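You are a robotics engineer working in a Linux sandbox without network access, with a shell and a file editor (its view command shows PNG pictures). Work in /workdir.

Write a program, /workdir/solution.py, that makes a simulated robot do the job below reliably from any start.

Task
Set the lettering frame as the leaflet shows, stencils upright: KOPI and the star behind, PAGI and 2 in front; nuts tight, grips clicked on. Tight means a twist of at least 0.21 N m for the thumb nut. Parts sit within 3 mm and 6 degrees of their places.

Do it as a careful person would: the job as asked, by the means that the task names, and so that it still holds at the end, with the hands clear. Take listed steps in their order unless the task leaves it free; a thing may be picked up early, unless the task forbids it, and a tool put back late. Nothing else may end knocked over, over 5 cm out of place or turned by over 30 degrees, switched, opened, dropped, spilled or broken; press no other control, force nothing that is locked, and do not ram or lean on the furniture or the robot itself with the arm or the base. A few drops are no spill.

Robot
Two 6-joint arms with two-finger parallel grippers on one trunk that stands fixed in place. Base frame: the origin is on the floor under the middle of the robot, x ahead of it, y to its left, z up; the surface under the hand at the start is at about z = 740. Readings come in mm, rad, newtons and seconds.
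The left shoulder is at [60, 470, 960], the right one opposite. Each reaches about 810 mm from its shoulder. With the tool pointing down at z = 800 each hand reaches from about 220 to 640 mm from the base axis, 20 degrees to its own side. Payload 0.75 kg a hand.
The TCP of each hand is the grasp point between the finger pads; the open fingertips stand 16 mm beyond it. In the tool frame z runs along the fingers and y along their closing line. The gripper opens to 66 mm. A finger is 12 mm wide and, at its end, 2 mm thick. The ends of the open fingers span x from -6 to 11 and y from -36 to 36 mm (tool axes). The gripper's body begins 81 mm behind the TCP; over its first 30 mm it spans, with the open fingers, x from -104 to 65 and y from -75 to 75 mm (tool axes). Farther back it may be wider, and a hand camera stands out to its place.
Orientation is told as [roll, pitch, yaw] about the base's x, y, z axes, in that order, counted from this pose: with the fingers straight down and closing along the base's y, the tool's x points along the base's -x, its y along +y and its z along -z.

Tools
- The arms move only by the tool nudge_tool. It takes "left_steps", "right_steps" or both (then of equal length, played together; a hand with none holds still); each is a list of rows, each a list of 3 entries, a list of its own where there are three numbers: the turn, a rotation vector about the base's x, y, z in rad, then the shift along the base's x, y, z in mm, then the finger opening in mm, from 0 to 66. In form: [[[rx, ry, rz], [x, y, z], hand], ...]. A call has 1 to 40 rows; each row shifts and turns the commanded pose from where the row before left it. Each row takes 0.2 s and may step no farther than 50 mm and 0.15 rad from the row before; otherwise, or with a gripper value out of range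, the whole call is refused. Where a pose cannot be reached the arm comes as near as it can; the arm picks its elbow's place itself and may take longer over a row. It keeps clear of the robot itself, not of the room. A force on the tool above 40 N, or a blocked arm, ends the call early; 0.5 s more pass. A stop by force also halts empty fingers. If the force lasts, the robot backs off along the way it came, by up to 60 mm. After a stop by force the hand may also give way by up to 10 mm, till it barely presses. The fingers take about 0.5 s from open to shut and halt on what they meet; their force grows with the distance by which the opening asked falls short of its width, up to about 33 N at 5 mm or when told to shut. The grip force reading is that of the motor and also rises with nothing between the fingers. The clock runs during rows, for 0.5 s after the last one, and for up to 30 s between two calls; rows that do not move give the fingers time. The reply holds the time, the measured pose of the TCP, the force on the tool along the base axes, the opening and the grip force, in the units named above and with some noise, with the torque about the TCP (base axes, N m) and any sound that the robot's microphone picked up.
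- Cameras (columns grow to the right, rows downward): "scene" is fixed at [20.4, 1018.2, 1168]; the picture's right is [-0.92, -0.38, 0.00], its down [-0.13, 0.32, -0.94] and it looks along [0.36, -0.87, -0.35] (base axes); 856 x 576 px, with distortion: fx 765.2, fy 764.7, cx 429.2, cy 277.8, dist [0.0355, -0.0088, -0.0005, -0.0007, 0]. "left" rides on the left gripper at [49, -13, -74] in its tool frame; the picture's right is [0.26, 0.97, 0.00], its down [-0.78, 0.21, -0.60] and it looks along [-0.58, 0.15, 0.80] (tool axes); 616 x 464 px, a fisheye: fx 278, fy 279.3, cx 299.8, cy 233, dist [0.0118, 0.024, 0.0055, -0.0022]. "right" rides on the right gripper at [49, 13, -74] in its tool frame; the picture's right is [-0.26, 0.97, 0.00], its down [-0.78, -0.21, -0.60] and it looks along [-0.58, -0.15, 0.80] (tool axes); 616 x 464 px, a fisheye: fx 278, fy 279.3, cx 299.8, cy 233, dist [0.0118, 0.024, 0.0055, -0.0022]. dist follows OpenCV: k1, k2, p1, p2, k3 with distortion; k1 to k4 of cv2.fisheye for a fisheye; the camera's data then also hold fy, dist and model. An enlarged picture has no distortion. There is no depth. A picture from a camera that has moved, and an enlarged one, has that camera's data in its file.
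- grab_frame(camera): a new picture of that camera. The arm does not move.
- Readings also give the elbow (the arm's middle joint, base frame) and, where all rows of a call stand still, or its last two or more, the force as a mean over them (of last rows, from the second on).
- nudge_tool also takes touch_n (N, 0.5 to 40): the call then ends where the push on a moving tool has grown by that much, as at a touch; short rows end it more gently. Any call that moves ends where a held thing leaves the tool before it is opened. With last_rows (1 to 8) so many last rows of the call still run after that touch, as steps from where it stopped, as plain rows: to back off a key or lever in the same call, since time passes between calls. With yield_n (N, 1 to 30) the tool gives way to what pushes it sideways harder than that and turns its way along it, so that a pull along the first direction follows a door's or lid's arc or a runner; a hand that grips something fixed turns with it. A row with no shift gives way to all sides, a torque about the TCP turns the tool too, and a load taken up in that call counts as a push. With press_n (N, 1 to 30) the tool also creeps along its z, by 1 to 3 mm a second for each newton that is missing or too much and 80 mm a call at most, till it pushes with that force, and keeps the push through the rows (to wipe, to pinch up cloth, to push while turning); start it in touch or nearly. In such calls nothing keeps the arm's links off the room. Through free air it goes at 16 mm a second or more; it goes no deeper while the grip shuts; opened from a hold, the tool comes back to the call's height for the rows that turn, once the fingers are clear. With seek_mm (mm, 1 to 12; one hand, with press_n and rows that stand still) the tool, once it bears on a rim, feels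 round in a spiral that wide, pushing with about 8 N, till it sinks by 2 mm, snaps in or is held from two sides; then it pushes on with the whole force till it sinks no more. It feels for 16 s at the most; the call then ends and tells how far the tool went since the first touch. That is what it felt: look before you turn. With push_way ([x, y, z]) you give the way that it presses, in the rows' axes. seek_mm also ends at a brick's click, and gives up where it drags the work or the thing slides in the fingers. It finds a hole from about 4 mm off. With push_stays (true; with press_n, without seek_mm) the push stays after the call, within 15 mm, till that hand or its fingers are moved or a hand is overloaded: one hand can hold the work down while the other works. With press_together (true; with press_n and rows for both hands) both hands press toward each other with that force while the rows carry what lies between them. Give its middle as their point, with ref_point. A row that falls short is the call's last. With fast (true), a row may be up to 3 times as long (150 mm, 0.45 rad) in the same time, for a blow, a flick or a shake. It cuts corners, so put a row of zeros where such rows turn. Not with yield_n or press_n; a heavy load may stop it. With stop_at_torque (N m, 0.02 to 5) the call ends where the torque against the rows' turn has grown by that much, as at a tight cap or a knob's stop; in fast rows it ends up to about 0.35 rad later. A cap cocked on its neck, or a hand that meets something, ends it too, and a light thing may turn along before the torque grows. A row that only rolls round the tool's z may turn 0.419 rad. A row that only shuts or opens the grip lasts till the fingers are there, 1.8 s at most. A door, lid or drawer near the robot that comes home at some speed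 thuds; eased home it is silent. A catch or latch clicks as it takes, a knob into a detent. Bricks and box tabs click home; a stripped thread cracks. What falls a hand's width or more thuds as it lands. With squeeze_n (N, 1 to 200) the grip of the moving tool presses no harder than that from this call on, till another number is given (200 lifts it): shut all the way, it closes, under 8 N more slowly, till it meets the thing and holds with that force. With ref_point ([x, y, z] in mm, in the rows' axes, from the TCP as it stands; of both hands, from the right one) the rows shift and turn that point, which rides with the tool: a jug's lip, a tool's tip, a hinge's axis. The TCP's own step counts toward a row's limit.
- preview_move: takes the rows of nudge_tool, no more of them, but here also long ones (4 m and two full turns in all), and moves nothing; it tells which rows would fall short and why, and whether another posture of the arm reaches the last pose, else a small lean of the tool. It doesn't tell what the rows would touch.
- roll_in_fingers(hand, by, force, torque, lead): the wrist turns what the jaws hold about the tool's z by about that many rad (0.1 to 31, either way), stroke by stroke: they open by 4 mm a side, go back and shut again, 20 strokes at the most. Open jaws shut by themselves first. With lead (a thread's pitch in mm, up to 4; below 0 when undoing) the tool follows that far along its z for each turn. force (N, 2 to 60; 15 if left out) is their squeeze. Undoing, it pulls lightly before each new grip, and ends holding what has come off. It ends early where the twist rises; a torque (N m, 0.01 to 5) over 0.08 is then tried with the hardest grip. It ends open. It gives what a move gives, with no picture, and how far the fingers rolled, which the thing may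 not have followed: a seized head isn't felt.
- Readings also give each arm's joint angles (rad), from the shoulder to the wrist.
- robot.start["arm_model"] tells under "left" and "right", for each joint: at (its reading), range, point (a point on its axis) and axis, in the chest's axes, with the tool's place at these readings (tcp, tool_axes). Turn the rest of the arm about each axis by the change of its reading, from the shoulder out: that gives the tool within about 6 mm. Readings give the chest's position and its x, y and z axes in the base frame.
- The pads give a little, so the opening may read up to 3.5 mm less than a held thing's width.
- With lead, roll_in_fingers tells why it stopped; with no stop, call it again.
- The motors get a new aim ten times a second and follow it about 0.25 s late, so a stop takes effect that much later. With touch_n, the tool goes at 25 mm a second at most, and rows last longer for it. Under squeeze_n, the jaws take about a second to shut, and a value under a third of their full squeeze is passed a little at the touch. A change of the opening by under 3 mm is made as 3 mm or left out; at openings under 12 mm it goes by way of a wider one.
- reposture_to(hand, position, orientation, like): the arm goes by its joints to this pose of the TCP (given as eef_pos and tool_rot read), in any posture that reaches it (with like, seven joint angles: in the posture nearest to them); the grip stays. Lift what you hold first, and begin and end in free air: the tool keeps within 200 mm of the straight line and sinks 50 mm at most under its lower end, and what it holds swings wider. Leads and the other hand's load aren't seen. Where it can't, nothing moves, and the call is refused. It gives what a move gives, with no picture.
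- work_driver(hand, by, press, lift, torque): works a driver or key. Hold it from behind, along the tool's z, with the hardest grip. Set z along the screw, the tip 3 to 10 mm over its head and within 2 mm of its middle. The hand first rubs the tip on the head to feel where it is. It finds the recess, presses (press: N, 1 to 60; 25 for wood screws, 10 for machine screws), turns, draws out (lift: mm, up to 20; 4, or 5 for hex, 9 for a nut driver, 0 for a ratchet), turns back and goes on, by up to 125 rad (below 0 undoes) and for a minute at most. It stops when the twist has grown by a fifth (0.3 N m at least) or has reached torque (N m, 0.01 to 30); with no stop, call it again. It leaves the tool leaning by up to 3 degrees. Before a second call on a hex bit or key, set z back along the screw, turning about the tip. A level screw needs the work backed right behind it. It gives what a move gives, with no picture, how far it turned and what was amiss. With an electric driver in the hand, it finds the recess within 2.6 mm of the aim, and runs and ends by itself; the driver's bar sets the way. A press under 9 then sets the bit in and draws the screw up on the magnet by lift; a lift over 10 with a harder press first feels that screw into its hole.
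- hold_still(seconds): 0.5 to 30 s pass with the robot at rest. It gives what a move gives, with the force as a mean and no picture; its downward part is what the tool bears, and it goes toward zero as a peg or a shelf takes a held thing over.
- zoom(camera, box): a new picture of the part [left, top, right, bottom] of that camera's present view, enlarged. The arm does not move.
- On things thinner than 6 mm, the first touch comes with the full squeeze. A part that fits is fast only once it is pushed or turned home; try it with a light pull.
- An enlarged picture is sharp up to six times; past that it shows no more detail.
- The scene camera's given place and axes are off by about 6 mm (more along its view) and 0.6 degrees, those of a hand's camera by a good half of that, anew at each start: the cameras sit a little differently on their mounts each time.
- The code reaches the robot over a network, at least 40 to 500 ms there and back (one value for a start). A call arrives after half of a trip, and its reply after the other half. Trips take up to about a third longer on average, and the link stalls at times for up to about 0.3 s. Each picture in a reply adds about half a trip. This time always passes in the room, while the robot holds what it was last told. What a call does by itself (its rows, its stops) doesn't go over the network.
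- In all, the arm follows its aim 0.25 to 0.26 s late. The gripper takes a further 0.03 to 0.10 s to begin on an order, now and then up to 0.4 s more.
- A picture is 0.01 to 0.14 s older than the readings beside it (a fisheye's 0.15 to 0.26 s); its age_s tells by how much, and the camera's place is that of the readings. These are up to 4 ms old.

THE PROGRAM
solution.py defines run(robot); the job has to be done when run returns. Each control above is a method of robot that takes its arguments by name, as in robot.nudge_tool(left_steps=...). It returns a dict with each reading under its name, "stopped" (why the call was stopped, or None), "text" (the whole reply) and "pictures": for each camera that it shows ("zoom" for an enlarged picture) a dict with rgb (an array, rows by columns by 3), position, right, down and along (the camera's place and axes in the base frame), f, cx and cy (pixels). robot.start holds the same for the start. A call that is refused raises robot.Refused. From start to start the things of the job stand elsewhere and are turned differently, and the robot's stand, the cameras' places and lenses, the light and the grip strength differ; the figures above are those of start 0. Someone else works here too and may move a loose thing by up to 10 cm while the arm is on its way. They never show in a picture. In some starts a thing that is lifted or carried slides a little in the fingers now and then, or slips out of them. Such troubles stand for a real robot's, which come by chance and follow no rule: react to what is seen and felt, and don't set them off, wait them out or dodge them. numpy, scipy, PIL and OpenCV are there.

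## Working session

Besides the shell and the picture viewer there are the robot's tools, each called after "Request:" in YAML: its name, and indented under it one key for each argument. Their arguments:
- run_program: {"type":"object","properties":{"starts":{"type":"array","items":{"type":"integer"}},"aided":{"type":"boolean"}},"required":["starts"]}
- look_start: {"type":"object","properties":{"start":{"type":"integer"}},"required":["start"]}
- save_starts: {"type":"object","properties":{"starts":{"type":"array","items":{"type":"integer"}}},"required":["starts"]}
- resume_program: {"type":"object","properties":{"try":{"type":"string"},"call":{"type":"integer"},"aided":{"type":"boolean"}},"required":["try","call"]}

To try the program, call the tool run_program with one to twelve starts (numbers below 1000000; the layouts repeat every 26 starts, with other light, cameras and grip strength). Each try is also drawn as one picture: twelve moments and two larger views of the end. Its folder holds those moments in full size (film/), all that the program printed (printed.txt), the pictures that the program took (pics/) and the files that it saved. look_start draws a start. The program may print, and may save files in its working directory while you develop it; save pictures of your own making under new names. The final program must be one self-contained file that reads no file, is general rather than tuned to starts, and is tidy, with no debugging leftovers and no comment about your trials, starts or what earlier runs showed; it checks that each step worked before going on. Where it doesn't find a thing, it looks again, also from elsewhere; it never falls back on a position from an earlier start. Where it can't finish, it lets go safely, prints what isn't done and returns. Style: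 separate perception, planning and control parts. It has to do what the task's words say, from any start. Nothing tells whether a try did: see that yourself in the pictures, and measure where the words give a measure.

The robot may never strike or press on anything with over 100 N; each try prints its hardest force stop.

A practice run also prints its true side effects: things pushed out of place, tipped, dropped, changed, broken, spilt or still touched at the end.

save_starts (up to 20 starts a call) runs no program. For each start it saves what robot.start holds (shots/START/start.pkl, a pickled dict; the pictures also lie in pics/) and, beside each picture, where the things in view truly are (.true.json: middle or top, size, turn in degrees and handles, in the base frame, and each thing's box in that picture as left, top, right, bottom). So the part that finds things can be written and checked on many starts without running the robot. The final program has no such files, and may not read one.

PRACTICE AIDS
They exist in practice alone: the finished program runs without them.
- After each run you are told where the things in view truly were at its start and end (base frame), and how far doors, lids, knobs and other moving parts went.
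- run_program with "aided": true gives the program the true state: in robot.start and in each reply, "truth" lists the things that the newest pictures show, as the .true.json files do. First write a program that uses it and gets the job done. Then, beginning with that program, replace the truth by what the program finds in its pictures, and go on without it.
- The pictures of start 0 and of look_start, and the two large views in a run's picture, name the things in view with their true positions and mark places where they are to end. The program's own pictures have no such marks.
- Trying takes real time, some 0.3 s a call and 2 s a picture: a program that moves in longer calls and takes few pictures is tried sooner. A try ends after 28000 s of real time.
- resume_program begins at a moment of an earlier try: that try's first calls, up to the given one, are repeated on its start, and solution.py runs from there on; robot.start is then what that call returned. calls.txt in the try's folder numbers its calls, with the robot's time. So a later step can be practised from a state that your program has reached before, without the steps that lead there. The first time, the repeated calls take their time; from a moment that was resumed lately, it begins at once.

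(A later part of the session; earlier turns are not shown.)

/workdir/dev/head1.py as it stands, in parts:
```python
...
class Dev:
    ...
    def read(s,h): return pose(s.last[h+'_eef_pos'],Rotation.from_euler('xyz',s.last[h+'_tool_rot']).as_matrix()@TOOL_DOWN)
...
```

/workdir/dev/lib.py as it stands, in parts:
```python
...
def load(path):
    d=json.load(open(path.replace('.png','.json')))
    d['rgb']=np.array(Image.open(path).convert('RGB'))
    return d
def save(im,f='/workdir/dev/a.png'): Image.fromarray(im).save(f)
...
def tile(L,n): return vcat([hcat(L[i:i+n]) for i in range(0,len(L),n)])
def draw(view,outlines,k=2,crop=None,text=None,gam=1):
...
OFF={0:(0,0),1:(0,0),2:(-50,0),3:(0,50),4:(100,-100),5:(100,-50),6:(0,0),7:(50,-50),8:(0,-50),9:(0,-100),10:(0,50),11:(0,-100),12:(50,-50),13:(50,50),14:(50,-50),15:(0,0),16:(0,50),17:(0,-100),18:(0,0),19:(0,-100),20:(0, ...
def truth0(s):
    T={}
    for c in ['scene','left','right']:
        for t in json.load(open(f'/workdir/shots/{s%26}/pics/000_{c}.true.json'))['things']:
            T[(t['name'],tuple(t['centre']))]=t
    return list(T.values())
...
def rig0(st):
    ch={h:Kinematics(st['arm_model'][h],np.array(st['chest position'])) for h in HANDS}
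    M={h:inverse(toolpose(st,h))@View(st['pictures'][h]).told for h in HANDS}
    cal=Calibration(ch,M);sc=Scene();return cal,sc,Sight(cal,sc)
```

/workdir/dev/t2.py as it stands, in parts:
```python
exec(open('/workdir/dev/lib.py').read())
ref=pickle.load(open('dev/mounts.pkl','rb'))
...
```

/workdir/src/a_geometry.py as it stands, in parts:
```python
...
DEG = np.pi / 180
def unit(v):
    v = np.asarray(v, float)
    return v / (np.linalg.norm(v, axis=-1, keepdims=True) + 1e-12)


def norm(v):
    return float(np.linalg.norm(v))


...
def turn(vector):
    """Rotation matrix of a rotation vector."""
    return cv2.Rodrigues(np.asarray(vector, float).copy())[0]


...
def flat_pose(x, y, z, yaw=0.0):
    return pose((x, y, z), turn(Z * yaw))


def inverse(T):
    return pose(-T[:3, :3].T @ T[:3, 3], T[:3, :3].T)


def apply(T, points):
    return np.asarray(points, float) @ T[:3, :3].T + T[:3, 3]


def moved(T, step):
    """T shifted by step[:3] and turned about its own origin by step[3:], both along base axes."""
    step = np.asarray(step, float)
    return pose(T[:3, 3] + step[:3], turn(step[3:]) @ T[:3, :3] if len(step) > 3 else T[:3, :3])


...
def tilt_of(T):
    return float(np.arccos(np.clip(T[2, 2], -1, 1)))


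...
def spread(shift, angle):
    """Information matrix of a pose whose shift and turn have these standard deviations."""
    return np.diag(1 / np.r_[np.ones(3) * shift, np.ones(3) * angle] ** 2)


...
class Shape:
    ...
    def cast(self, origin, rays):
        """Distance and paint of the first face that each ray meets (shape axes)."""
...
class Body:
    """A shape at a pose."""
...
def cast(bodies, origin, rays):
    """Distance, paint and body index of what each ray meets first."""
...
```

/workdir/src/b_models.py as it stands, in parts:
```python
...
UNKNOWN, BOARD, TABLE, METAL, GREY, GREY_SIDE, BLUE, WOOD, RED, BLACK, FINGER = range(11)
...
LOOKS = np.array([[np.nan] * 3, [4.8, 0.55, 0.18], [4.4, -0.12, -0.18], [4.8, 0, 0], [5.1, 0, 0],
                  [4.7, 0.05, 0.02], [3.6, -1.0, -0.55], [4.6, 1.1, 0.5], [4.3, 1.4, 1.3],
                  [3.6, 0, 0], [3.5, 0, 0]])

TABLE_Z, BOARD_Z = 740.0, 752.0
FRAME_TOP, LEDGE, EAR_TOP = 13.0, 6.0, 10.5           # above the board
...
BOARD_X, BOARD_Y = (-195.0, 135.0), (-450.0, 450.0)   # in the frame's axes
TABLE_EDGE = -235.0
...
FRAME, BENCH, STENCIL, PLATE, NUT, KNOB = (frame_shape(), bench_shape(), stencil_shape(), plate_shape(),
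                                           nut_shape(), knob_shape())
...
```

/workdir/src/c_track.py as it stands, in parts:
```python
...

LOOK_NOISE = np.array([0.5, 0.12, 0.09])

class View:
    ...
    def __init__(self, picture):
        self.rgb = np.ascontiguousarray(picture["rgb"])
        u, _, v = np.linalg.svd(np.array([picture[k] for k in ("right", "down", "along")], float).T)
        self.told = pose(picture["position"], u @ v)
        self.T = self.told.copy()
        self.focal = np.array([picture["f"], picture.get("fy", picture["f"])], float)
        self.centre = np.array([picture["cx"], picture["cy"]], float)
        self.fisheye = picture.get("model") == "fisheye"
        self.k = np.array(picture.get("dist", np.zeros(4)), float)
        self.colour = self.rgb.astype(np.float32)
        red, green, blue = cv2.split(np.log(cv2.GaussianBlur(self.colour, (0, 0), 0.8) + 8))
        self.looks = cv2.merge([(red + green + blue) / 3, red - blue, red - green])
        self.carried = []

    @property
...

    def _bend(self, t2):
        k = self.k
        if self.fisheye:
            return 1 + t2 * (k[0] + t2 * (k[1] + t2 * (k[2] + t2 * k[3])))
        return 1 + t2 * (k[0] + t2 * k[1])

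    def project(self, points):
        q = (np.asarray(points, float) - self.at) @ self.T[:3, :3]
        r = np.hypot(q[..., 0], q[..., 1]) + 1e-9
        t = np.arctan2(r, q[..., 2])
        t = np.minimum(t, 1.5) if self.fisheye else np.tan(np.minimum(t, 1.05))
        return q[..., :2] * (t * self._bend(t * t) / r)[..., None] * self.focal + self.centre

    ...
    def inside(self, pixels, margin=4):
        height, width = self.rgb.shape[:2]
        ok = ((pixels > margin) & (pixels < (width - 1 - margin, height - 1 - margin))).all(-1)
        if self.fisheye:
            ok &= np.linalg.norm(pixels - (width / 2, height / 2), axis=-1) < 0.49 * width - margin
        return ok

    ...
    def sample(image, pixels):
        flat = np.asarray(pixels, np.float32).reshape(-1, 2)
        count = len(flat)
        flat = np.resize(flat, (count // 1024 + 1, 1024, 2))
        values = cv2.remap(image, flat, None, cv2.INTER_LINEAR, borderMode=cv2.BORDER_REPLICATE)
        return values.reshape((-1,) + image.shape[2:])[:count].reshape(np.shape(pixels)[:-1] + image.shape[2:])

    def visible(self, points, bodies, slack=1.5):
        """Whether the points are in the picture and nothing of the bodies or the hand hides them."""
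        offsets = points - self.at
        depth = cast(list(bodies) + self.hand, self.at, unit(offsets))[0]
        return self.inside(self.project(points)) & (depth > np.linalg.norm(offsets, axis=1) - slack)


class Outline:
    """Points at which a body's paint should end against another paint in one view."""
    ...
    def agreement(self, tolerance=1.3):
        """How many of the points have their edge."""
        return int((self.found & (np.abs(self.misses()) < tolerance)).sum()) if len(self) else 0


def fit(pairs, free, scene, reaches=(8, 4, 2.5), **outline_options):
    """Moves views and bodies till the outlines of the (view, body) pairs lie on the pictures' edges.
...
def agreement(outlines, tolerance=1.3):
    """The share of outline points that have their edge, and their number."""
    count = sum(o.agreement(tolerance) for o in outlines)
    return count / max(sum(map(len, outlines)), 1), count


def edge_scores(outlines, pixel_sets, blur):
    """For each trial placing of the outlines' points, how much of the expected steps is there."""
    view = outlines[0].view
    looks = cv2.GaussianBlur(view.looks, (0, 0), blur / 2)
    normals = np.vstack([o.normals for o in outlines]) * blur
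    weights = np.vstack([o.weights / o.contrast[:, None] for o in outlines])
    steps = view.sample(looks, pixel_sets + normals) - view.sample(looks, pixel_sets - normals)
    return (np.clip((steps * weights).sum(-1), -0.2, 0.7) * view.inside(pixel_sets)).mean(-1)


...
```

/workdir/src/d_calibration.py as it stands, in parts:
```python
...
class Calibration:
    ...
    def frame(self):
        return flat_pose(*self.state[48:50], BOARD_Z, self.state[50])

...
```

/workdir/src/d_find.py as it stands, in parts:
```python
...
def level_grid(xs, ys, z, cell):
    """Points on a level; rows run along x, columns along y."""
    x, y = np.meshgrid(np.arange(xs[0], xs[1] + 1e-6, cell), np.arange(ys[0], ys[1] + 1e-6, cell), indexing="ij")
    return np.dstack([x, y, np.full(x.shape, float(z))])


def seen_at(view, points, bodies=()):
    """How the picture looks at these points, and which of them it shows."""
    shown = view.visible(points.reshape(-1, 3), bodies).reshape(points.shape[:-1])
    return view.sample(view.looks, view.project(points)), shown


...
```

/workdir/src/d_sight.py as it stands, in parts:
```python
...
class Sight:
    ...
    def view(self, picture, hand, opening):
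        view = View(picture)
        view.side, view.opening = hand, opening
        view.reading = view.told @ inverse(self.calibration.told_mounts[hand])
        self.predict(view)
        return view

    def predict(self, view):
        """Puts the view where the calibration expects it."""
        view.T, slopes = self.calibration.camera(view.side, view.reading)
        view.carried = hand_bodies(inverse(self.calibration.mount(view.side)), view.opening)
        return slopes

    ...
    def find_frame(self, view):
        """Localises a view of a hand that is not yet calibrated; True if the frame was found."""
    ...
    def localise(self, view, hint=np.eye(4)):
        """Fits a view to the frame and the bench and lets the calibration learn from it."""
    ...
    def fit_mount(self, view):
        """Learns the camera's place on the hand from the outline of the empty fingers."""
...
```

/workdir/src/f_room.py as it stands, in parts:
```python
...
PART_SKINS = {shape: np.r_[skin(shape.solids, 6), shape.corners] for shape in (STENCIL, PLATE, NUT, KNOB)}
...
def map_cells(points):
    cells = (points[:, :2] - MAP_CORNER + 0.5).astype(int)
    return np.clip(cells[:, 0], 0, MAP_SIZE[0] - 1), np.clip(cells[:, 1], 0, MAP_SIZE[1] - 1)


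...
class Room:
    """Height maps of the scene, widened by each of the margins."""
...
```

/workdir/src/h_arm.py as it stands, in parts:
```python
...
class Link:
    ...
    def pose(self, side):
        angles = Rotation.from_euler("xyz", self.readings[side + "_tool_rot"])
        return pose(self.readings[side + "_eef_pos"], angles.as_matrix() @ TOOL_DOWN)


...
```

View /workdir/dev/a.png

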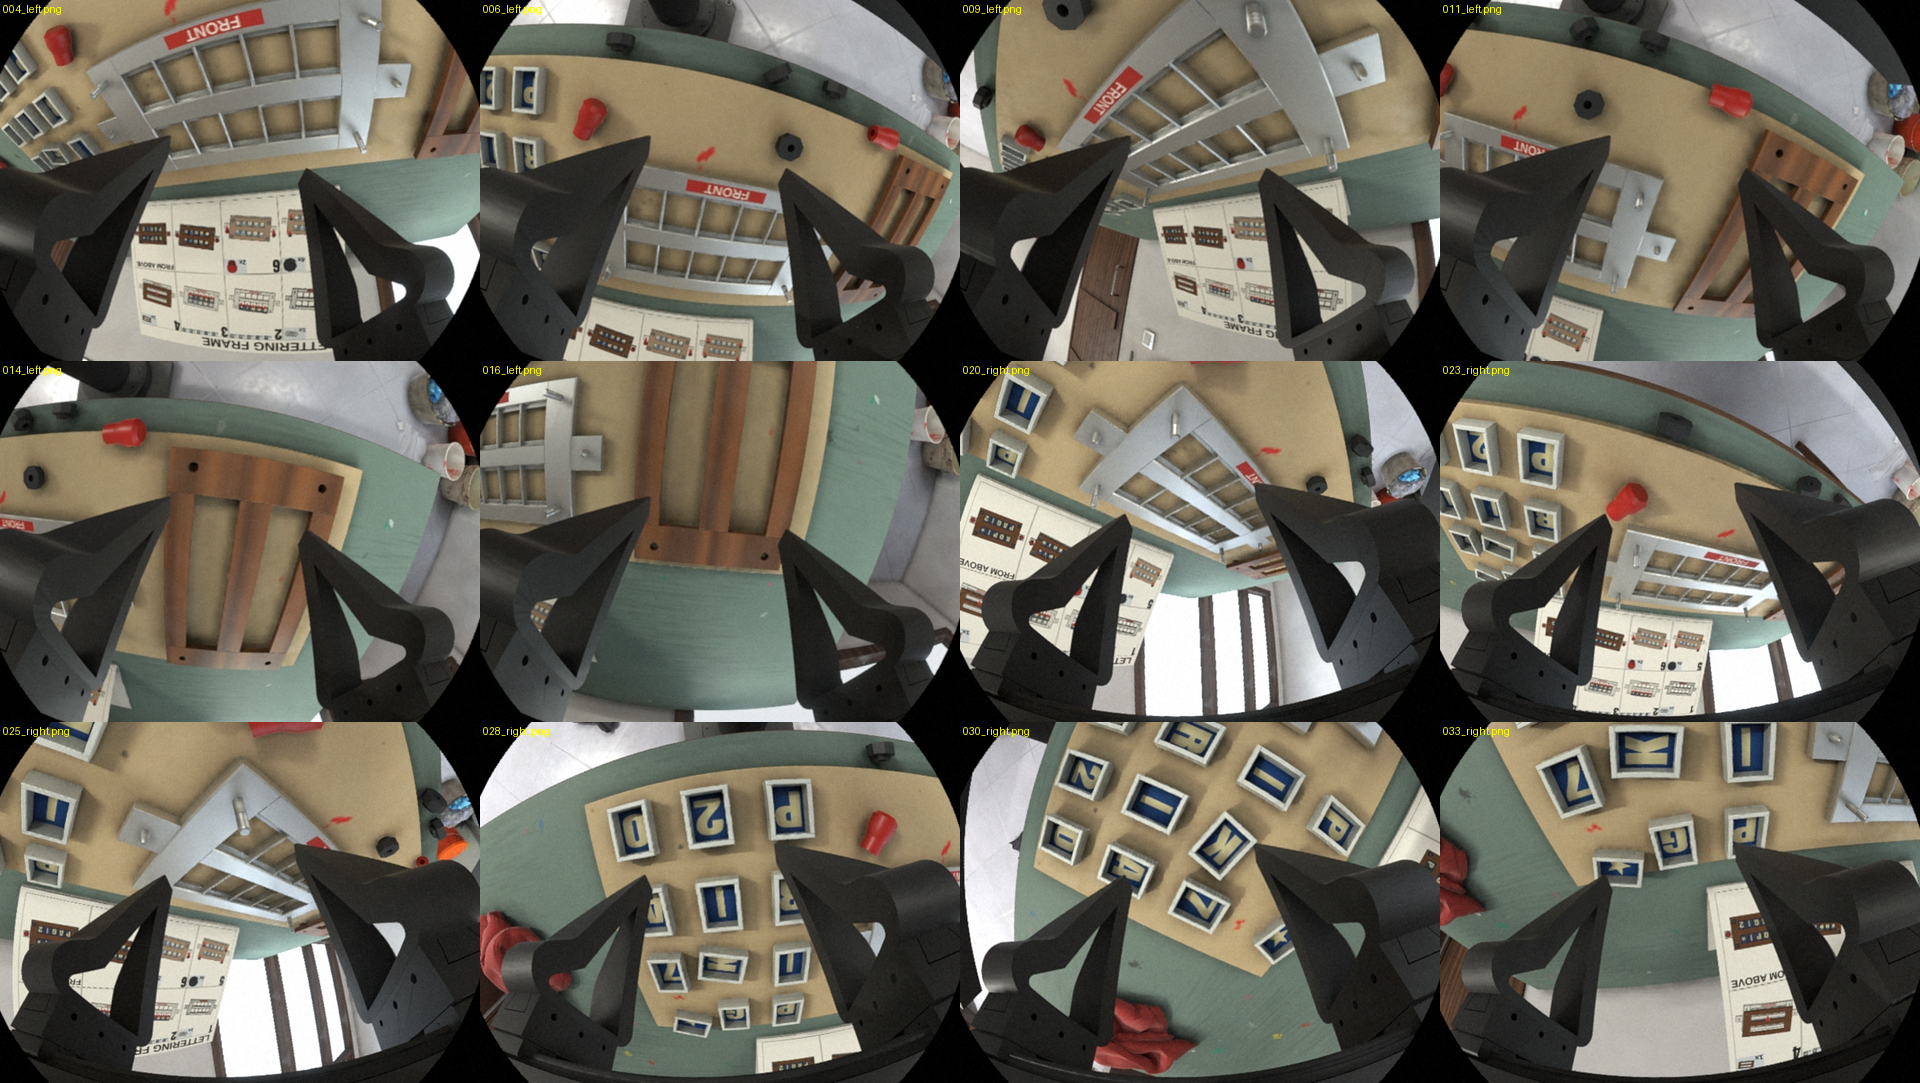

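```bash
cd /workdir && cat >> dev/lib.py <<'E'
def replay(run):
    L=pickle.load(open(f'runs/{run}/log.pkl','rb'));st=L[0]['start'];cal,sc,si=rig0(st)
    v=si.view(st['pictures']['left'],'left',66);si.fit_mount(v);assert si.find_frame(v)
    si.fit_mount(si.view(st['pictures']['right'],'right',66));V=[]
    for e in L[1:]:
        if 'pic' not in e: continue
        v=si.view(e['pic'],e['h'],e['opening']);si.fit_mount(v);ok=si.find_frame(v) if e['first'] else si.localise(v)
        v.ok=ok;v.rel=inverse(sc.frame.T)@v.T;V.append(v)
    for v in V:
        if v.ok: v.T=sc.frame.T@v.rel
        else: si.predict(v)
    return cal,sc,si,V
import glob as _g
R9=sorted(p.split('/')[-1] for p in _g.glob('/workdir/runs/009_*'))
E
cat > dev/t3.py <<'E'
exec(open('/workdir/dev/lib.py').read())
for run in R9:
    cal,sc,si,V=replay(run);s=int(run.split('start')[1]);ox,oy=OFF[s%26]
    F=sc.frame.T@inverse(flat_pose(501+ox,160+oy,752))
    out={}
    for v in V:
        g=apply(sc.frame.T,level_grid(BOARD_X,BOARD_Y,0,15)).reshape(-1,3);l,sh=seen_at(v,g,sc.bodies);w=np.median(l[sh],0)
        out.setdefault('board',[]).append(w)
        def add(k,P):
            l,sh=seen_at(v,np.array(P,float))
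            out.setdefault(k,[]).extend(list(l[sh]-w))
        add('table',apply(sc.frame.T,[(-215,y,-12) for y in range(-400,400,40)]))
        add('metal',apply(sc.frame.T,[(0,y,13) for y in range(-100,100,40)]))
        for t in truth0(s):
            c=apply(F,t['centre'])
            if 'nut' in t['name']: add('nut',c+np.array([(7,0,5),(-7,0,5),(0,7,5),(0,-7,5)]))
            elif 'grip' in t['name']: add('red',[c])
            elif 'plate' in t['name']: add('wood',c+np.array([(x,0,5) for x in range(-100,100,40)]))
            elif t['yaw']==-90: add('rim',c+np.array([(24,0,8),(-24,0,8)]));add('blue',c+np.array([(0,12,-4.7),(0,-12,-4.7)])) if norm((c-v.at)[:2])<50 else 0
    print(run)
    if s in (28,30,45,50):
      for k,a in out.items(): print('  ',k,*np.percentile(a,[5,50,95],axis=0).T.round(2))
E
python3 dev/t3.py
```

```text
009_start28
   board [4.63 4.75 4.9 ] [0.23 0.29 0.35] [0.07 0.09 0.13]
   table [-0.58 -0.38 -0.13] [-0.44 -0.39 -0.2 ] [-0.28 -0.24 -0.02]
   metal [0.03 0.31 0.63] [-0.38 -0.35 -0.19] [-0.15 -0.12 -0.06]
   rim [0.24 0.47 0.55] [-0.32 -0.28 -0.2 ] [-0.14 -0.11 -0.07]
   wood [-0.27 -0.08  0.32] [-0.18  0.15  0.29] [-0.02  0.15  0.21]
   nut [-1.46 -0.75 -0.5 ] [-0.4  -0.35 -0.25] [-0.16 -0.13 -0.08]
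   red [-0.08  0.45  0.57] [0.01 0.07 0.6 ] [0.23 0.28 0.77]
   blue [-1.06 -0.8  -0.1 ] [-1.3  -1.21 -0.2 ] [-0.61 -0.52 -0.08]
009_start30
   board [4.43 4.73 4.81] [0.32 0.39 0.43] [0.11 0.16 0.18]
   table [-0.51 -0.12  0.03] [-0.44 -0.4  -0.33] [-0.27 -0.24 -0.1 ]
   metal [-0.    0.26  0.5 ] [-0.35 -0.32 -0.28] [-0.13 -0.11 -0.09]
   rim [0.32 0.43 0.51] [-0.34 -0.28 -0.24] [-0.15 -0.1  -0.08]
   wood [-0.29 -0.22  0.09] [-0.12  0.12  0.25] [0.02 0.14 0.19]
   nut [-1.25 -0.73 -0.42] [-0.41 -0.36 -0.3 ] [-0.16 -0.13 -0.08]
   red [-0.43  0.23  0.29] [0.   0.01 0.76] [-0.    0.01  0.86]
   blue [-1.26 -1.03  0.08] [-1.32 -1.2  -0.15] [-0.58 -0.5  -0.08]
009_start36
009_start39
009_start45
   board [4.64 4.8  4.86] [0.27 0.34 0.38] [0.09 0.11 0.14]
   table [-0.96 -0.26 -0.04] [-0.42 -0.38  0.53] [-0.26 -0.22  0.74]
   metal [-0.11  0.17  0.56] [-0.39 -0.33 -0.22] [-0.14 -0.11 -0.07]
   rim [0.2  0.41 0.5 ] [-0.32 -0.28 -0.19] [-0.13 -0.1  -0.06]
   wood [-0.28 -0.09  0.35] [-0.19  0.13  0.26] [-0.03  0.15  0.21]
   nut [-1.37 -0.78 -0.5 ] [-0.4  -0.37 -0.28] [-0.15 -0.13 -0.09]
   red [-0.5  -0.46 -0.42] [0.87 0.91 0.96] [1.01 1.03 1.05]
   blue [-1.12 -0.58 -0.19] [-1.28 -0.65 -0.15] [-0.55 -0.27 -0.06]
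009_start46
009_start47
009_start50
   board [4.63 4.69 4.74] [0.28 0.31 0.36] [0.11 0.12 0.15]
   table [-1.09 -0.28 -0.09] [-0.43 -0.39 -0.28] [-0.26 -0.24 -0.1 ]
   metal [-0.04  0.12  0.59] [-0.39 -0.34 -0.26] [-0.15 -0.12 -0.09]
   rim [0.25 0.44 0.55] [-0.32 -0.29 -0.25] [-0.14 -0.11 -0.08]
   wood [-0.25 -0.16  0.13] [-0.15  0.09  0.24] [0.02 0.14 0.19]
   nut [-1.49 -0.8  -0.5 ] [-0.43 -0.35 -0.28] [-0.17 -0.13 -0.07]
   red [-0.65 -0.47 -0.21] [0.42 0.81 0.95] [0.58 0.96 1.05]
   blue [-1.07 -0.95 -0.08] [-1.26 -1.23 -0.17] [-0.57 -0.55 -0.08]
```

```bash
cd /workdir && python3 - <<'E'
p='src/b_models.py';s=open(p).read()
a=s.index('LOOKS = ');b=s.index('TABLE_Z, BOARD_Z')
s=s[:a]+'''LOOKS = np.array([[np.nan] * 3, [4.75, 0.34, 0.12], [4.45, -0.05, -0.12], [4.95, 0, 0], [5.2, 0.05, 0.01],
                  [4.75, 0.05, 0.01], [3.75, -0.88, -0.42], [4.55, 0.55, 0.3], [4.3, 1.15, 1.05],
                  [3.85, -0.02, -0.01], [3.65, 0, 0]])

'''+s[b:]
open(p,'w').write(s)
p='src/c_track.py';s=open(p).read()
s=s.replace('LOOK_NOISE = np.array([0.5, 0.12, 0.09])','LOOK_NOISE = np.array([0.45, 0.1, 0.06])')
open(p,'w').write(s)
E
cat >> src/d_find.py <<'E'


def colour_cast(view, scene):
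    """How the light and the camera shift the looks in this view, judged by the board."""
    points = apply(scene.frame.T, level_grid(BOARD_X, BOARD_Y, 0, 12)).reshape(-1, 3)
    looks, shown = seen_at(view, points, scene.bodies)
    weights = 1 / np.linalg.norm(points[shown] - view.at, axis=1) ** 2
    if shown.sum() < 20:
        return np.zeros(3)
    return np.quantile(looks[shown], 0.5, axis=0, weights=weights, method="inverted_cdf") - LOOKS[BOARD]


def ramp(values, low, high):
    return np.clip((values - low) / (high - low), 0, 1)


def telltale(shape, looks, shown, cell):
    """For looks on a level grid: how surely each shows the colour that marks this kind of part."""
    light, red_blue, red_green = np.moveaxis(looks, -1, 0)
    if shape is KNOB:
        return ramp(red_green, 0.42, 0.7)
    if shape is STENCIL:
        return ramp(-red_blue, 0.35, 0.6)
    disc = cv2.getStructuringElement(cv2.MORPH_ELLIPSE, (2 * int(26 / cell) + 1,) * 2)
    around = cv2.morphologyEx(np.where(shown, light, 0).astype(np.float32), cv2.MORPH_CLOSE, disc)
    return ramp(around - light, 0.15, 0.45) * ramp(np.abs(red_blue), 0.25, 0.12) * ramp(np.abs(red_green), 0.11, 0.05)


def hint_map(shape, views, scene, heights, cell=3.0):
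    """Points just over the known surfaces, and how much the views tell of an unknown part at each."""
    grid = apply(scene.frame.T, level_grid((TABLE_EDGE - 25, BOARD_X[1] + 15), np.multiply(BOARD_Y, 1.04), 0, cell))
    grid[..., 2] = heights(grid.reshape(-1, 3)).reshape(grid.shape[:2]) + {STENCIL: 3.3, NUT: 10, KNOB: 14}[shape]
    total, weight = np.zeros(grid.shape[:2]), np.full(grid.shape[:2], 0.15)
    for view in views:
        rays = unit(grid - view.at).reshape(-1, 3)
        depth, paint, owner = cast(scene.bodies + view.hand, view.at, rays)
        pixels = view.project(grid)
        explained = (paint == FINGER) | (paint == RED) | (paint == BLACK) | (paint == BLUE)
        shown = view.inside(pixels) & ~ndimage.binary_dilation(explained.reshape(grid.shape[:2]), iterations=2)
        worth = shown * (rays[:, 2] ** 2).reshape(shown.shape) * ramp(np.linalg.norm(grid - view.at, axis=-1), 520, 250)
        total += worth * telltale(shape, view.sample(view.looks, pixels) - colour_cast(view, scene), shown, cell)
        weight += worth
    return grid, total / weight
E
cat > dev/t3.py <<'E'
exec(open('/workdir/dev/lib.py').read())
ims=[]
for run in R9:
    cal,sc,si,V=replay(run);room=Room(sc);t=time.time()
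    H=lambda P: np.minimum(room.heights[map_cells(P)],765)
    M=[hint_map(k,V,sc,H)[1] for k in (KNOB,NUT,STENCIL)];print(run,time.time()-t,[round(v.share,2) for v in V])
    ims.append(cv2.resize((np.dstack(M)*255).astype(np.uint8)[::-1,::-1],None,fx=2,fy=2))
save(tile(ims,3))
E
python3 dev/t3.py
```

```text
009_start28 1.5796868801116943 [0.97, 0.99, 0.99, 0.93, 0.78, 1.0, 0.98, 0.94, 0.97, 0.81, 1.0, 0.92]
009_start30 1.6314082145690918 [0.97, 0.97, 0.99, 0.98, 0.71, 1.0, 0.98, 0.93, 0.95, 0.75, 1.0, 0.98]
009_start36 1.5982511043548584 [0.96, 0.99, 1.0, 0.94, 0.76, 1.0, 0.97, 0.98, 0.96, 0.68, 0.94, 0.93]
009_start39 1.5876684188842773 [0.97, 0.98, 0.97, 1.0, 1.0, 0.95, 0.98, 0.91, 0.95, 0.85, 0.88, 0.87]
009_start45 1.5996170043945312 [0.96, 0.96, 1.0, 0.94, 0.68, 1.0, 0.96, 0.96, 0.9, 0.78, 1.0, 0.87]
009_start46 1.7127106189727783 [0.97, 0.97, 0.98, 0.93, 0.69, 1.0, 0.97, 0.97, 0.97, 0.76, 0.91, 0.92]
009_start47 1.6206212043762207 [0.97, 0.99, 0.97, 0.94, 0.77, 1.0, 0.97, 0.98, 0.95, 0.81, 1.0, 1.0]
009_start50 1.5249147415161133 [0.93, 0.99, 0.95, 0.68, 0.3, 0.99, 0.98, 0.94, 0.96, 0.81, 0.96, 1.0]
```

View /workdir/dev/a.png

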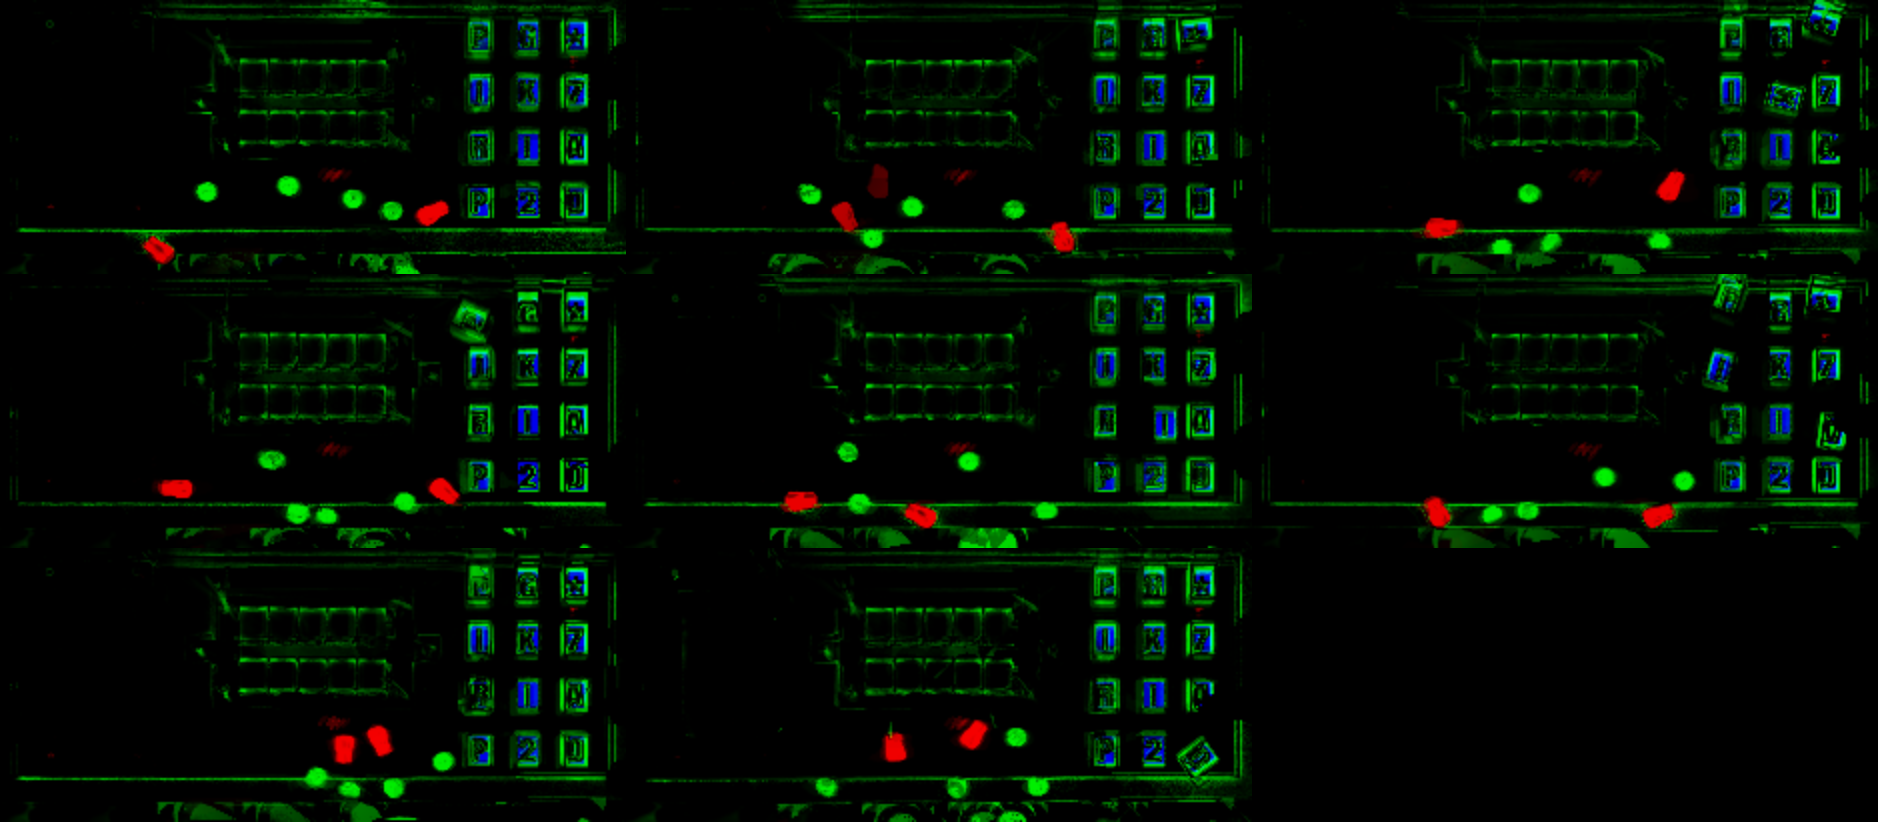

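```bash
cd /workdir && cat >> src/d_find.py <<'E'


def axis_turns(rings, spins):
    """Rotations that tip z by each ring's angle toward so many headings, after each spin about z."""
    return [turn(Z * 2 * np.pi * k / count) @ turn(Y * tip * DEG) @ turn(Z * spin * DEG)
            for tip, count in rings for k in range(count) for spin in spins]


# The ways in which a part may lie, the usual ones first.
POSTURES = {
    STENCIL: [axis_turns([(0, 1)], range(0, 180, 15)),
              axis_turns([(20, 6), (180, 1)], range(0, 180, 22)) + axis_turns([(90, 16)], (0, 90))],
    NUT: [axis_turns([(0, 1), (180, 1)], (0, 15, 30)),
          axis_turns([(22, 8), (50, 12), (130, 12), (158, 8)], (0, 22.5)) + axis_turns([(90, 16)], (0,))],
    KNOB: [axis_turns([(0, 1), (180, 1), (55, 12), (83, 16), (110, 12)], (0,))],
    PLATE: [axis_turns([(0, 1)], (0,))]}


def nearest_views(views, point, scene, count):
    """The views that show the surroundings of a point best; newer ones count for more."""
    ring = point + 16 * np.array([X, Y, -X, -Y, Z])
    worth = [view.visible(ring, scene.fixtures, 12).mean() ** 2 / norm(point - view.at) for view in views]
    order = np.argsort(worth)[::-1][:count]
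    return [views[k] for k in order if worth[k] > 0.35 * worth[order[0]] and worth[k] > 0]


def lowest_gap(shape, T, heights):
    """How far a part at this pose floats over what is under it."""
    points = apply(T, PART_SKINS[shape])
    return float(np.sort(points[:, 2] - heights(points))[1])


def refine(body, views, scene, information, reaches=(6, 4, 2.5), prior=None):
    """Fits a body to the views; returns the share and number of its outline's points that agree."""
    outlines, _ = fit([(view, body) for view in views], [(body, body.T if prior is None else prior, information)],
                      scene.bodies, reaches, limit=250)
    body.outlines = outlines #DEV
    return agreement(outlines)


def search_pose(shape, seed, views, scene, heights):
    """The likeliest pose of a part near the seed, and its merit from 0 to 1."""
    shifts = np.array(list(itertools.product(np.arange(-10, 11, 2.5), np.arange(-10, 11, 2.5), (-4, 0, 4))))
    best, merit = None, 0
    for rotations in POSTURES[shape]:
        trials = []
        for rotation in rotations:
            body = Body(shape, pose(seed, rotation))
            body.T[2, 3] -= np.clip(lowest_gap(shape, body.T, heights), -8, 8)
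            outlines = [o for o in (Outline(view, body, scene.bodies, 50) for view in views) if len(o)]
            if outlines:
                scores = sum(edge_scores([o], o.view.project(apply(body.T, o.local) + shifts[:, None]), 3) * len(o)
                             for o in outlines) / (sum(map(len, outlines)) + 10)
                trials.append((scores.max(), moved(body.T, shifts[scores.argmax()])))
        for _, T in sorted(trials, key=lambda trial: -trial[0])[:6]:
            body = Body(shape, T)
            share, count = refine(body, views, scene, spread(6, 20 * DEG), (6, 5, 4, 2.5))
            floating = max(abs(lowest_gap(shape, body.T, heights)) - 1.5, 0)
            worth = fine_merit(body.outlines) * count / (count + 8) - min(0.05 * floating, 0.25)
            if worth > merit:
                best, merit = body, worth
        if merit > 0.7:
            break
    return best, merit


def fine_merit(outlines):
    misses = np.concatenate([np.where(o.found, o.misses(), 9) for o in outlines if len(o)] + [[9]])
    return float(np.exp(-0.5 * (misses / 0.9) ** 2).mean())


def find_parts(shape, count, views, scene, heights, cell=3.0):
    """Adds to the scene up to so many parts of this shape that the views show and the scene lacks."""
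    grid, hints = hint_map(shape, views, scene, heights, cell)
    hints = cv2.GaussianBlur(hints, (0, 0), (10 if shape is STENCIL else 7) / cell)
    found = []
    for _ in range(count + 4):
        seed = grid[np.unravel_index(hints.argmax(), hints.shape)]
        if len(found) == count or hints.max() < (0.03 if shape is STENCIL else 0.25):
            break
        near = nearest_views(views, seed, scene, 4)
        body, merit = search_pose(shape, seed, near, scene, heights)
        LOGF.append((shape,seed,hints.max(),merit,body,near)) #DEV
        hints[np.linalg.norm((grid - seed)[..., :2], axis=-1) < 16] = 0
        if merit > 0.4:
            found.append(body)
            scene.parts.append(body)
            hints[np.linalg.norm((grid - body.at)[..., :2], axis=-1) < 0.95 * shape.radius] = 0
    return found
LOGF=[] #DEV
E
python3 - <<'E'
p='/workdir/src/c_track.py';s=open(p).read()
s=s.replace('''    view = outlines[0].view
    looks = cv2.GaussianBlur(view.looks, (0, 0), blur / 2)
''','''    view = outlines[0].view
    looks = view.blurred(blur / 2)
''')
s=s.replace('''    def _bend(self, t2):''','''    def blurred(self, sigma):
        if self._blurred[0] != sigma:
            self._blurred = sigma, cv2.GaussianBlur(self.looks, (0, 0), sigma)
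        return self._blurred[1]

    def _bend(self, t2):''')
s=s.replace("        self.carried = []\n","        self.carried, self._blurred = [], (0, self.looks)\n")
open(p,'w').write(s)
E
cat > dev/t4.py <<'E'
exec(open('/workdir/dev/lib.py').read())
NAME={NUT:'nut',KNOB:'grip',STENCIL:'stencil'}
res={};ims=[]
for run in [R9[int(a)] for a in sys.argv[1:]]:
    cal,sc,si,V=replay(run);room=Room(sc);t=time.time();s=int(run.split('start')[1]);ox,oy=OFF[s%26]
    F=flat_pose(501+ox,160+oy,752)@inverse(sc.frame.T)
    H=lambda P: np.minimum(room.heights[map_cells(P)],765)
    LOGF.clear();print(run)
    for k,n in ((STENCIL,12),(KNOB,2),(NUT,4)): find_parts(k,n,V,sc,H);print(round(time.time()-t,1),end=' ')
    print(' stencil merits',[round(l[3],2) for l in LOGF if l[0] is STENCIL],[round(l[2],2) for l in LOGF if l[0] is STENCIL][-3:])
    for k,seed,h,m,b,near in LOGF:
        if b is None: continue
        T=F@b.T;tr=[x for x in truth0(s) if NAME[k] in x['name']];x=min(tr,key=lambda x:norm(T[:3,3]-x['centre']))
        if k is not STENCIL:
            print('  ',NAME[k],round(h,2),round(m,2),len(near),T[:3,3].round(1),(T[:3,3]-x['centre']).round(1),'tilt',round(tilt_of(T)/DEG),x['tilt'],'axis',round(np.arctan2(T[1,2],T[0,2])/DEG),x['yaw'],'gap',round(lowest_gap(k,b.T,H),1))
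            if k is NUT and x['tilt']>5:
              for v in near[:3]:
                c=v.project(b.at);ims.append(draw(v,b.outlines,3,(c[0]-32,c[1]-32,c[0]+32,c[1]+32),f'{s} {m:.2f}',.6))
        elif norm(T[:3,3]-x['centre'])>1.5 and norm(T[:3,3]-x['centre'])<30: print('  st',m,(T[:3,3]-x['centre']).round(1),tilt_of(T)/DEG)
    res[run]=[(NAME[b.shape],b.T) for b in sc.parts];pickle.dump(res[run],open(f'dev/parts_{run}.pkl','wb'))
save(tile(ims,9),f'dev/{"ab"[int(sys.argv[1])>0]}.png')
E
(OMP_NUM_THREADS=1 python3 dev/t4.py 0 1 2 3 > /tmp/o1 2>&1 & OMP_NUM_THREADS=1 python3 dev/t4.py 4 5 6 7 > /tmp/o2 2>&1; wait); cat /tmp/o1 /tmp/o2
```

```text
009_start28
7.7 9.2 16.6  stencil merits [0.88, 0.86, 0.86, 0.8, 0.78, 0.84, 0.88, 0.86, 0.79, 0.84, 0.81, 0.22, 0.81] [np.float64(0.14), np.float64(0.1), np.float64(0.1)]
  st 0.8002297581667025 [-0.4  0.7 -1.7] 2.107442597310783
  st 0.22302998452709394 [ 19.2  -1.6 -12.1] 175.18345107271554
   grip 0.87 0.79 3 [281.4 -19.3 766. ] [  55.4 -410.3   13. ] tilt 82 81 axis 116 166.0 gap 0.4
   grip 0.76 0.82 3 [225.8 390.8 755.3] [-0.2 -0.2  2.3] tilt 81 81 axis -125 166.0 gap 1.3
   nut 0.83 0.4 4 [321.  194.  764.1] [-0.  -2.   4.1] tilt 166 0 axis 117 5.0 gap 0.6
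   nut 0.8 0.45 3 [314.3 317.7 765.2] [ 2.3 -1.3  5.2] tilt 142 0 axis -168 1.0 gap -2.8
   nut 0.76 0.41 4 [301.6  99.8 761. ] [-0.4  0.8  1. ] tilt 167 0 axis 77 -73.0 gap -2.4
   nut 0.69 0.44 4 [282.7  41.3 760.2] [-1.3  0.3  0.2] tilt 9 0 axis 106 135.0 gap -1.1
009_start30
5.1 6.6 13.2  stencil merits [0.88, 0.88, 0.83, 0.8, 0.84, 0.81, 0.85, 0.81, 0.83, 0.78, 0.82, 0.79] [np.float64(0.13), np.float64(0.09), np.float64(0.09)]
  st 0.8440917337030208 [ 1.  -0.8 -1.2] 0.61139262004521
   grip 0.84 0.78 3 [ 395.5 -124.7  760.6] [ -81.5 -274.7   -4.4] tilt 114 83 axis -162 -2.0 gap 1.8
   grip 0.66 0.57 3 [425.5 200.5 764.4] [-51.5  50.5  -0.6] tilt 81 83 axis 29 -2.0 gap -1.6
   nut 0.82 0.51 4 [439.9 101.4 759.9] [ 0.9  1.4 -0.1] tilt 7 0 axis 85 -29.0 gap -1.2
   nut 0.8 0.5 4 [395.8 159.3 751.9] [0.8 0.3 0.9] tilt 40 23 axis 177 111.0 gap -1.5
   nut 0.72 0.43 3 [457.1 254.1 760.3] [-0.9  2.1  0.3] tilt 9 0 axis 33 -100.0 gap -0.9
   nut 0.69 0.43 4 [434.4 -54.4 760.7] [-1.6 -1.4  0.7] tilt 3 0 axis -63 84.0 gap 0.2
009_start36
12.7 14.4 20.2  stencil merits [0.83, 0.86, 0.8, 0.8, 0.13, 0.8, 0.84, 0.79, 0.78, 0, 0.81, 0.22, 0.4, 0.81, 0.08, 0.19] [np.float64(0.08), np.float64(0.08), np.float64(0.07)]
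  st 0.13486984525478607 [ 21.1  -5.5 -16.7] 94.71902919266783
  st 0.22070583579647535 [ 21.   -8.6 -12.5] 23.838344305007258
  st 0.4016044079107399 [-7.9 -7.8 -4.6] 0.8063098883584335
  st 0.19402775294590868 [ 12.9 -21.7  -7.2] 92.6500726508147
   grip 0.89 0.82 4 [371.   50.3 765.5] [  61.  -343.7    0.5] tilt 83 83 axis 152 -87.0 gap 0.1
   grip 0.84 0.82 3 [310.  394.  765.7] [-0.  -0.   0.7] tilt 80 83 axis 92 -87.0 gap -0.7
   nut 0.78 0.43 3 [285.2  70.7 754.3] [-3.8  2.7  0.3] tilt 84 90 axis -131 93.0 gap -1.9
   nut 0.77 0.54 4 [279.9 305.3 756.9] [-2.1  0.3  2.9] tilt 119 90 axis 178 -89.0 gap -0.7
   nut 0.76 0.47 4 [357.6 262.5 763.9] [-1.4 -1.5  3.9] tilt 172 0 axis 77 107.0 gap 1.8
   nut 0.72 0.58 4 [287.5 234.4 753.5] [-0.5  0.4 -0.5] tilt 95 90 axis -138 -47.0 gap -2.3
009_start39
9.3 10.5 15.4  stencil merits [0.78, 0.73, 0.8, 0.8, 0.81, 0.78, 0.79, 0.79, 0.76, 0.45, 0.4, 0.01, 0.17, 0.19, 0.07, 0.09] [np.float64(0.07), np.float64(0.06), np.float64(0.06)]
  st 0.7349493344105426 [ 1.2 -0.8 -1.5] 0.832971060084402
  st 0.4533592638159415 [-6.4  1.2  2.3] 2.3896547452138632
  st 0.08604201982901782 [23.6 -4.  -4.4] 28.29801397894668
   grip 0.87 0.76 3 [373.3  12.6 765.3] [  -4.7 -402.4    0.3] tilt 83 83 axis 51 88.0 gap -0.1
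   grip 0.85 0.72 3 [378.5 414.9 766.6] [ 0.5 -0.1  1.6] tilt 87 83 axis -93 88.0 gap 0.9
   nut 0.82 0.52 4 [342.  232.1 748.9] [-1.  -0.9 -1.1] tilt 32 21 axis -170 -103.0 gap -2.7
   nut 0.8 0.46 3 [356.7  71.8 767.8] [-1.3  0.8  7.8] tilt 122 0 axis -27 -64.0 gap -0.9
   nut 0.76 0.62 3 [339.5 190.1 754.7] [0.5 1.1 0.7] tilt 90 90 axis 172 83.0 gap -1.0
   nut 0.67 0.48 4 [420.4 271.2 759.7] [-0.6  0.2 -0.3] tilt 9 0 axis 110 -118.0 gap -1.6
009_start45
12.4 13.9 19.7  stencil merits [0.85, 0.73, 0.85, 0.81, 0.79, 0.86, 0.69, 0.7, 0.8, 0.8, 0.81, 0.21, 0.13, 0.42] [np.float64(0.09), np.float64(0.08), np.float64(0.08)]
  st 0.2077066960729524 [ 19.   -0.5 -11.4] 175.20644980545993
   grip 0.84 0.85 2 [310.9 266.7 765.8] [-0.1  0.7  0.8] tilt 82 83 axis 92 -87.0 gap 0.3
   grip 0.82 0.81 4 [288.4  87.1 753.5] [ -22.6 -178.9  -11.5] tilt 82 83 axis -111 -87.0 gap -0.1
   nut 0.82 0.35 4 [370.   15.7 759.7] [ 1.   0.7 -0.3] tilt 9 0 axis 55 84.0 gap -1.5
   nut 0.78 0.7 2 [297.  -99.4 753.2] [1.  1.6 0.2] tilt 57 57 axis -178 -136.0 gap -1.4
   nut 0.76 0.51 3 [308.8 180.4 762. ] [1.8 0.4 2. ] tilt 20 0 axis -168 162.0 gap 0.6
   nut 0.66 0.45 2 [379.6 195.  765.5] [-2.4 -1.   5.5] tilt 48 0 axis 92 93.0 gap 0.0
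009_start46
10.3 11.7 18.9  stencil merits [0.82, 0.86, 0.82, 0.84, 0.79, 0.84, 0.81, 0.81, 0.79, 0.78, 0.18, 0.01, 0.57, 0.76] [np.float64(0.09), np.float64(0.08), np.float64(0.07)]
  st 0.17620582180927302 [17.3 -1.6 -6.7] 13.665159297405095
  st 0.011678120468698885 [17.5 -4.  -2.2] 2.821143128425838
   grip 0.87 0.81 3 [293.3 401.4 757.2] [ 0.3  0.4 -0.8] tilt 109 110 axis -156 140.0 gap -1.1
   grip 0.85 0.7 2 [288.   70.9 754.2] [  -5.  -330.1   -3.8] tilt 86 110 axis 111 140.0 gap 0.7
   nut 0.82 0.46 4 [346.3 151.5 763. ] [1.3 2.5 3. ] tilt 166 0 axis -122 107.0 gap -0.7
   nut 0.81 0.4 4 [337.3  29.9 764.5] [-1.7 -1.1  4.5] tilt 49 0 axis 8 170.0 gap -1.3
   nut 0.8 0.45 4 [288.9 319.6 756.3] [-1.1 -0.4  2.3] tilt 90 90 axis 28 -63.0 gap 1.2
   nut 0.72 0.42 4 [294.4 264.6 755.4] [-2.6 -1.4  2.4] tilt 122 50 axis 4 -175.0 gap -2.6
009_start47
16.5 18.2 22.7  stencil merits [0.84, 0.85, 0.8, 0.84, 0.83, 0.79, 0.83, 0.8, 0.78, 0.05, 0.38, 0.08, 0.02, 0.26, 0.59, 0.16] [np.float64(0.06), np.float64(0.06), np.float64(0.06)]
  st 0.05311312442027548 [19.8  0.1 -1.9] 4.027494290962726
  st 0.3816298171606284 [-6.  -5.8  0. ] 0.6759064513982012
  st 0.08156894649497501 [ 18.7 -12.3   2.4] 3.962767115201733
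  st 0.019383090410960965 [16.1 11.8 -0.8] 5.998333426279044
   grip 0.91 0.75 4 [361.  59. 766.] [ 12. -54.   1.] tilt 83 83 axis 22 178.0 gap 0.8
   grip 0.88 0.81 4 [349.1 113.2 766.3] [0.1 0.2 1.3] tilt 82 83 axis -2 178.0 gap 0.8
   nut 0.82 0.47 3 [330.  -37.5 764.1] [ 0.  -2.5  4.1] tilt 162 0 axis 150 156.0 gap -0.5
   nut 0.81 0.42 4 [305.3 154.  765.3] [-1.7  2.   5.3] tilt 136 0 axis -21 -2.0 gap -0.8
   nut 0.8 0.45 3 [292.7  38.1 756.4] [ 1.7 -0.9  8.4] tilt 137 0 axis 122 69.0 gap -1.8
   nut 0.72 0.56 3 [288.6 104.3 755.1] [-0.4  0.3  1.1] tilt 88 90 axis 174 -94.0 gap -0.7
009_start50
6.0 7.6 15.5  stencil merits [0.88, 0.89, 0.84, 0.85, 0.76, 0.83, 0.88, 0.82, 0.67, 0.84, 0.79, 0.43] [np.float64(0.13), np.float64(0.11), np.float64(0.08)]
   grip 0.9 0.81 4 [420.1  57.2 766.6] [ 0.1 -0.8  1.6] tilt 84 83 axis 145 -34.0 gap 1.0
   grip 0.89 0.69 4 [401.1 176.4 765.8] [-18.9 118.4   0.8] tilt 82 83 axis -172 -34.0 gap 0.2
   nut 0.82 0.56 3 [341.9 -35.6 754.9] [-2.1  1.4  3.9] tilt 131 38 axis -6 27.0 gap -1.9
   nut 0.76 0.37 4 [415.1  -5.6 763.2] [-0.9  0.4  3.2] tilt 172 0 axis -10 17.0 gap 1.3
   nut 0.67 0.31 4 [344.1 278.3 752.2] [ 0.1 -0.7 -0.8] tilt 29 58 axis 142 39.0 gap 0.8
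   nut 0.62 0.47 2 [340.6  84.6 751.4] [-1.4  1.6  1.4] tilt 25 20 axis -47 146.0 gap -1.1
   nut 0.5 0.29 3 [345.4 -37.3 750.6] [ 1.4 -0.3 -0.4] tilt 52 38 axis -175 27.0 gap -3.7
   nut 0.5 0.37 4 [ 657.4 -141.1  761.7] [ 241.4 -135.1    1.7] tilt 155 0 axis -110 17.0 gap -4.3
```

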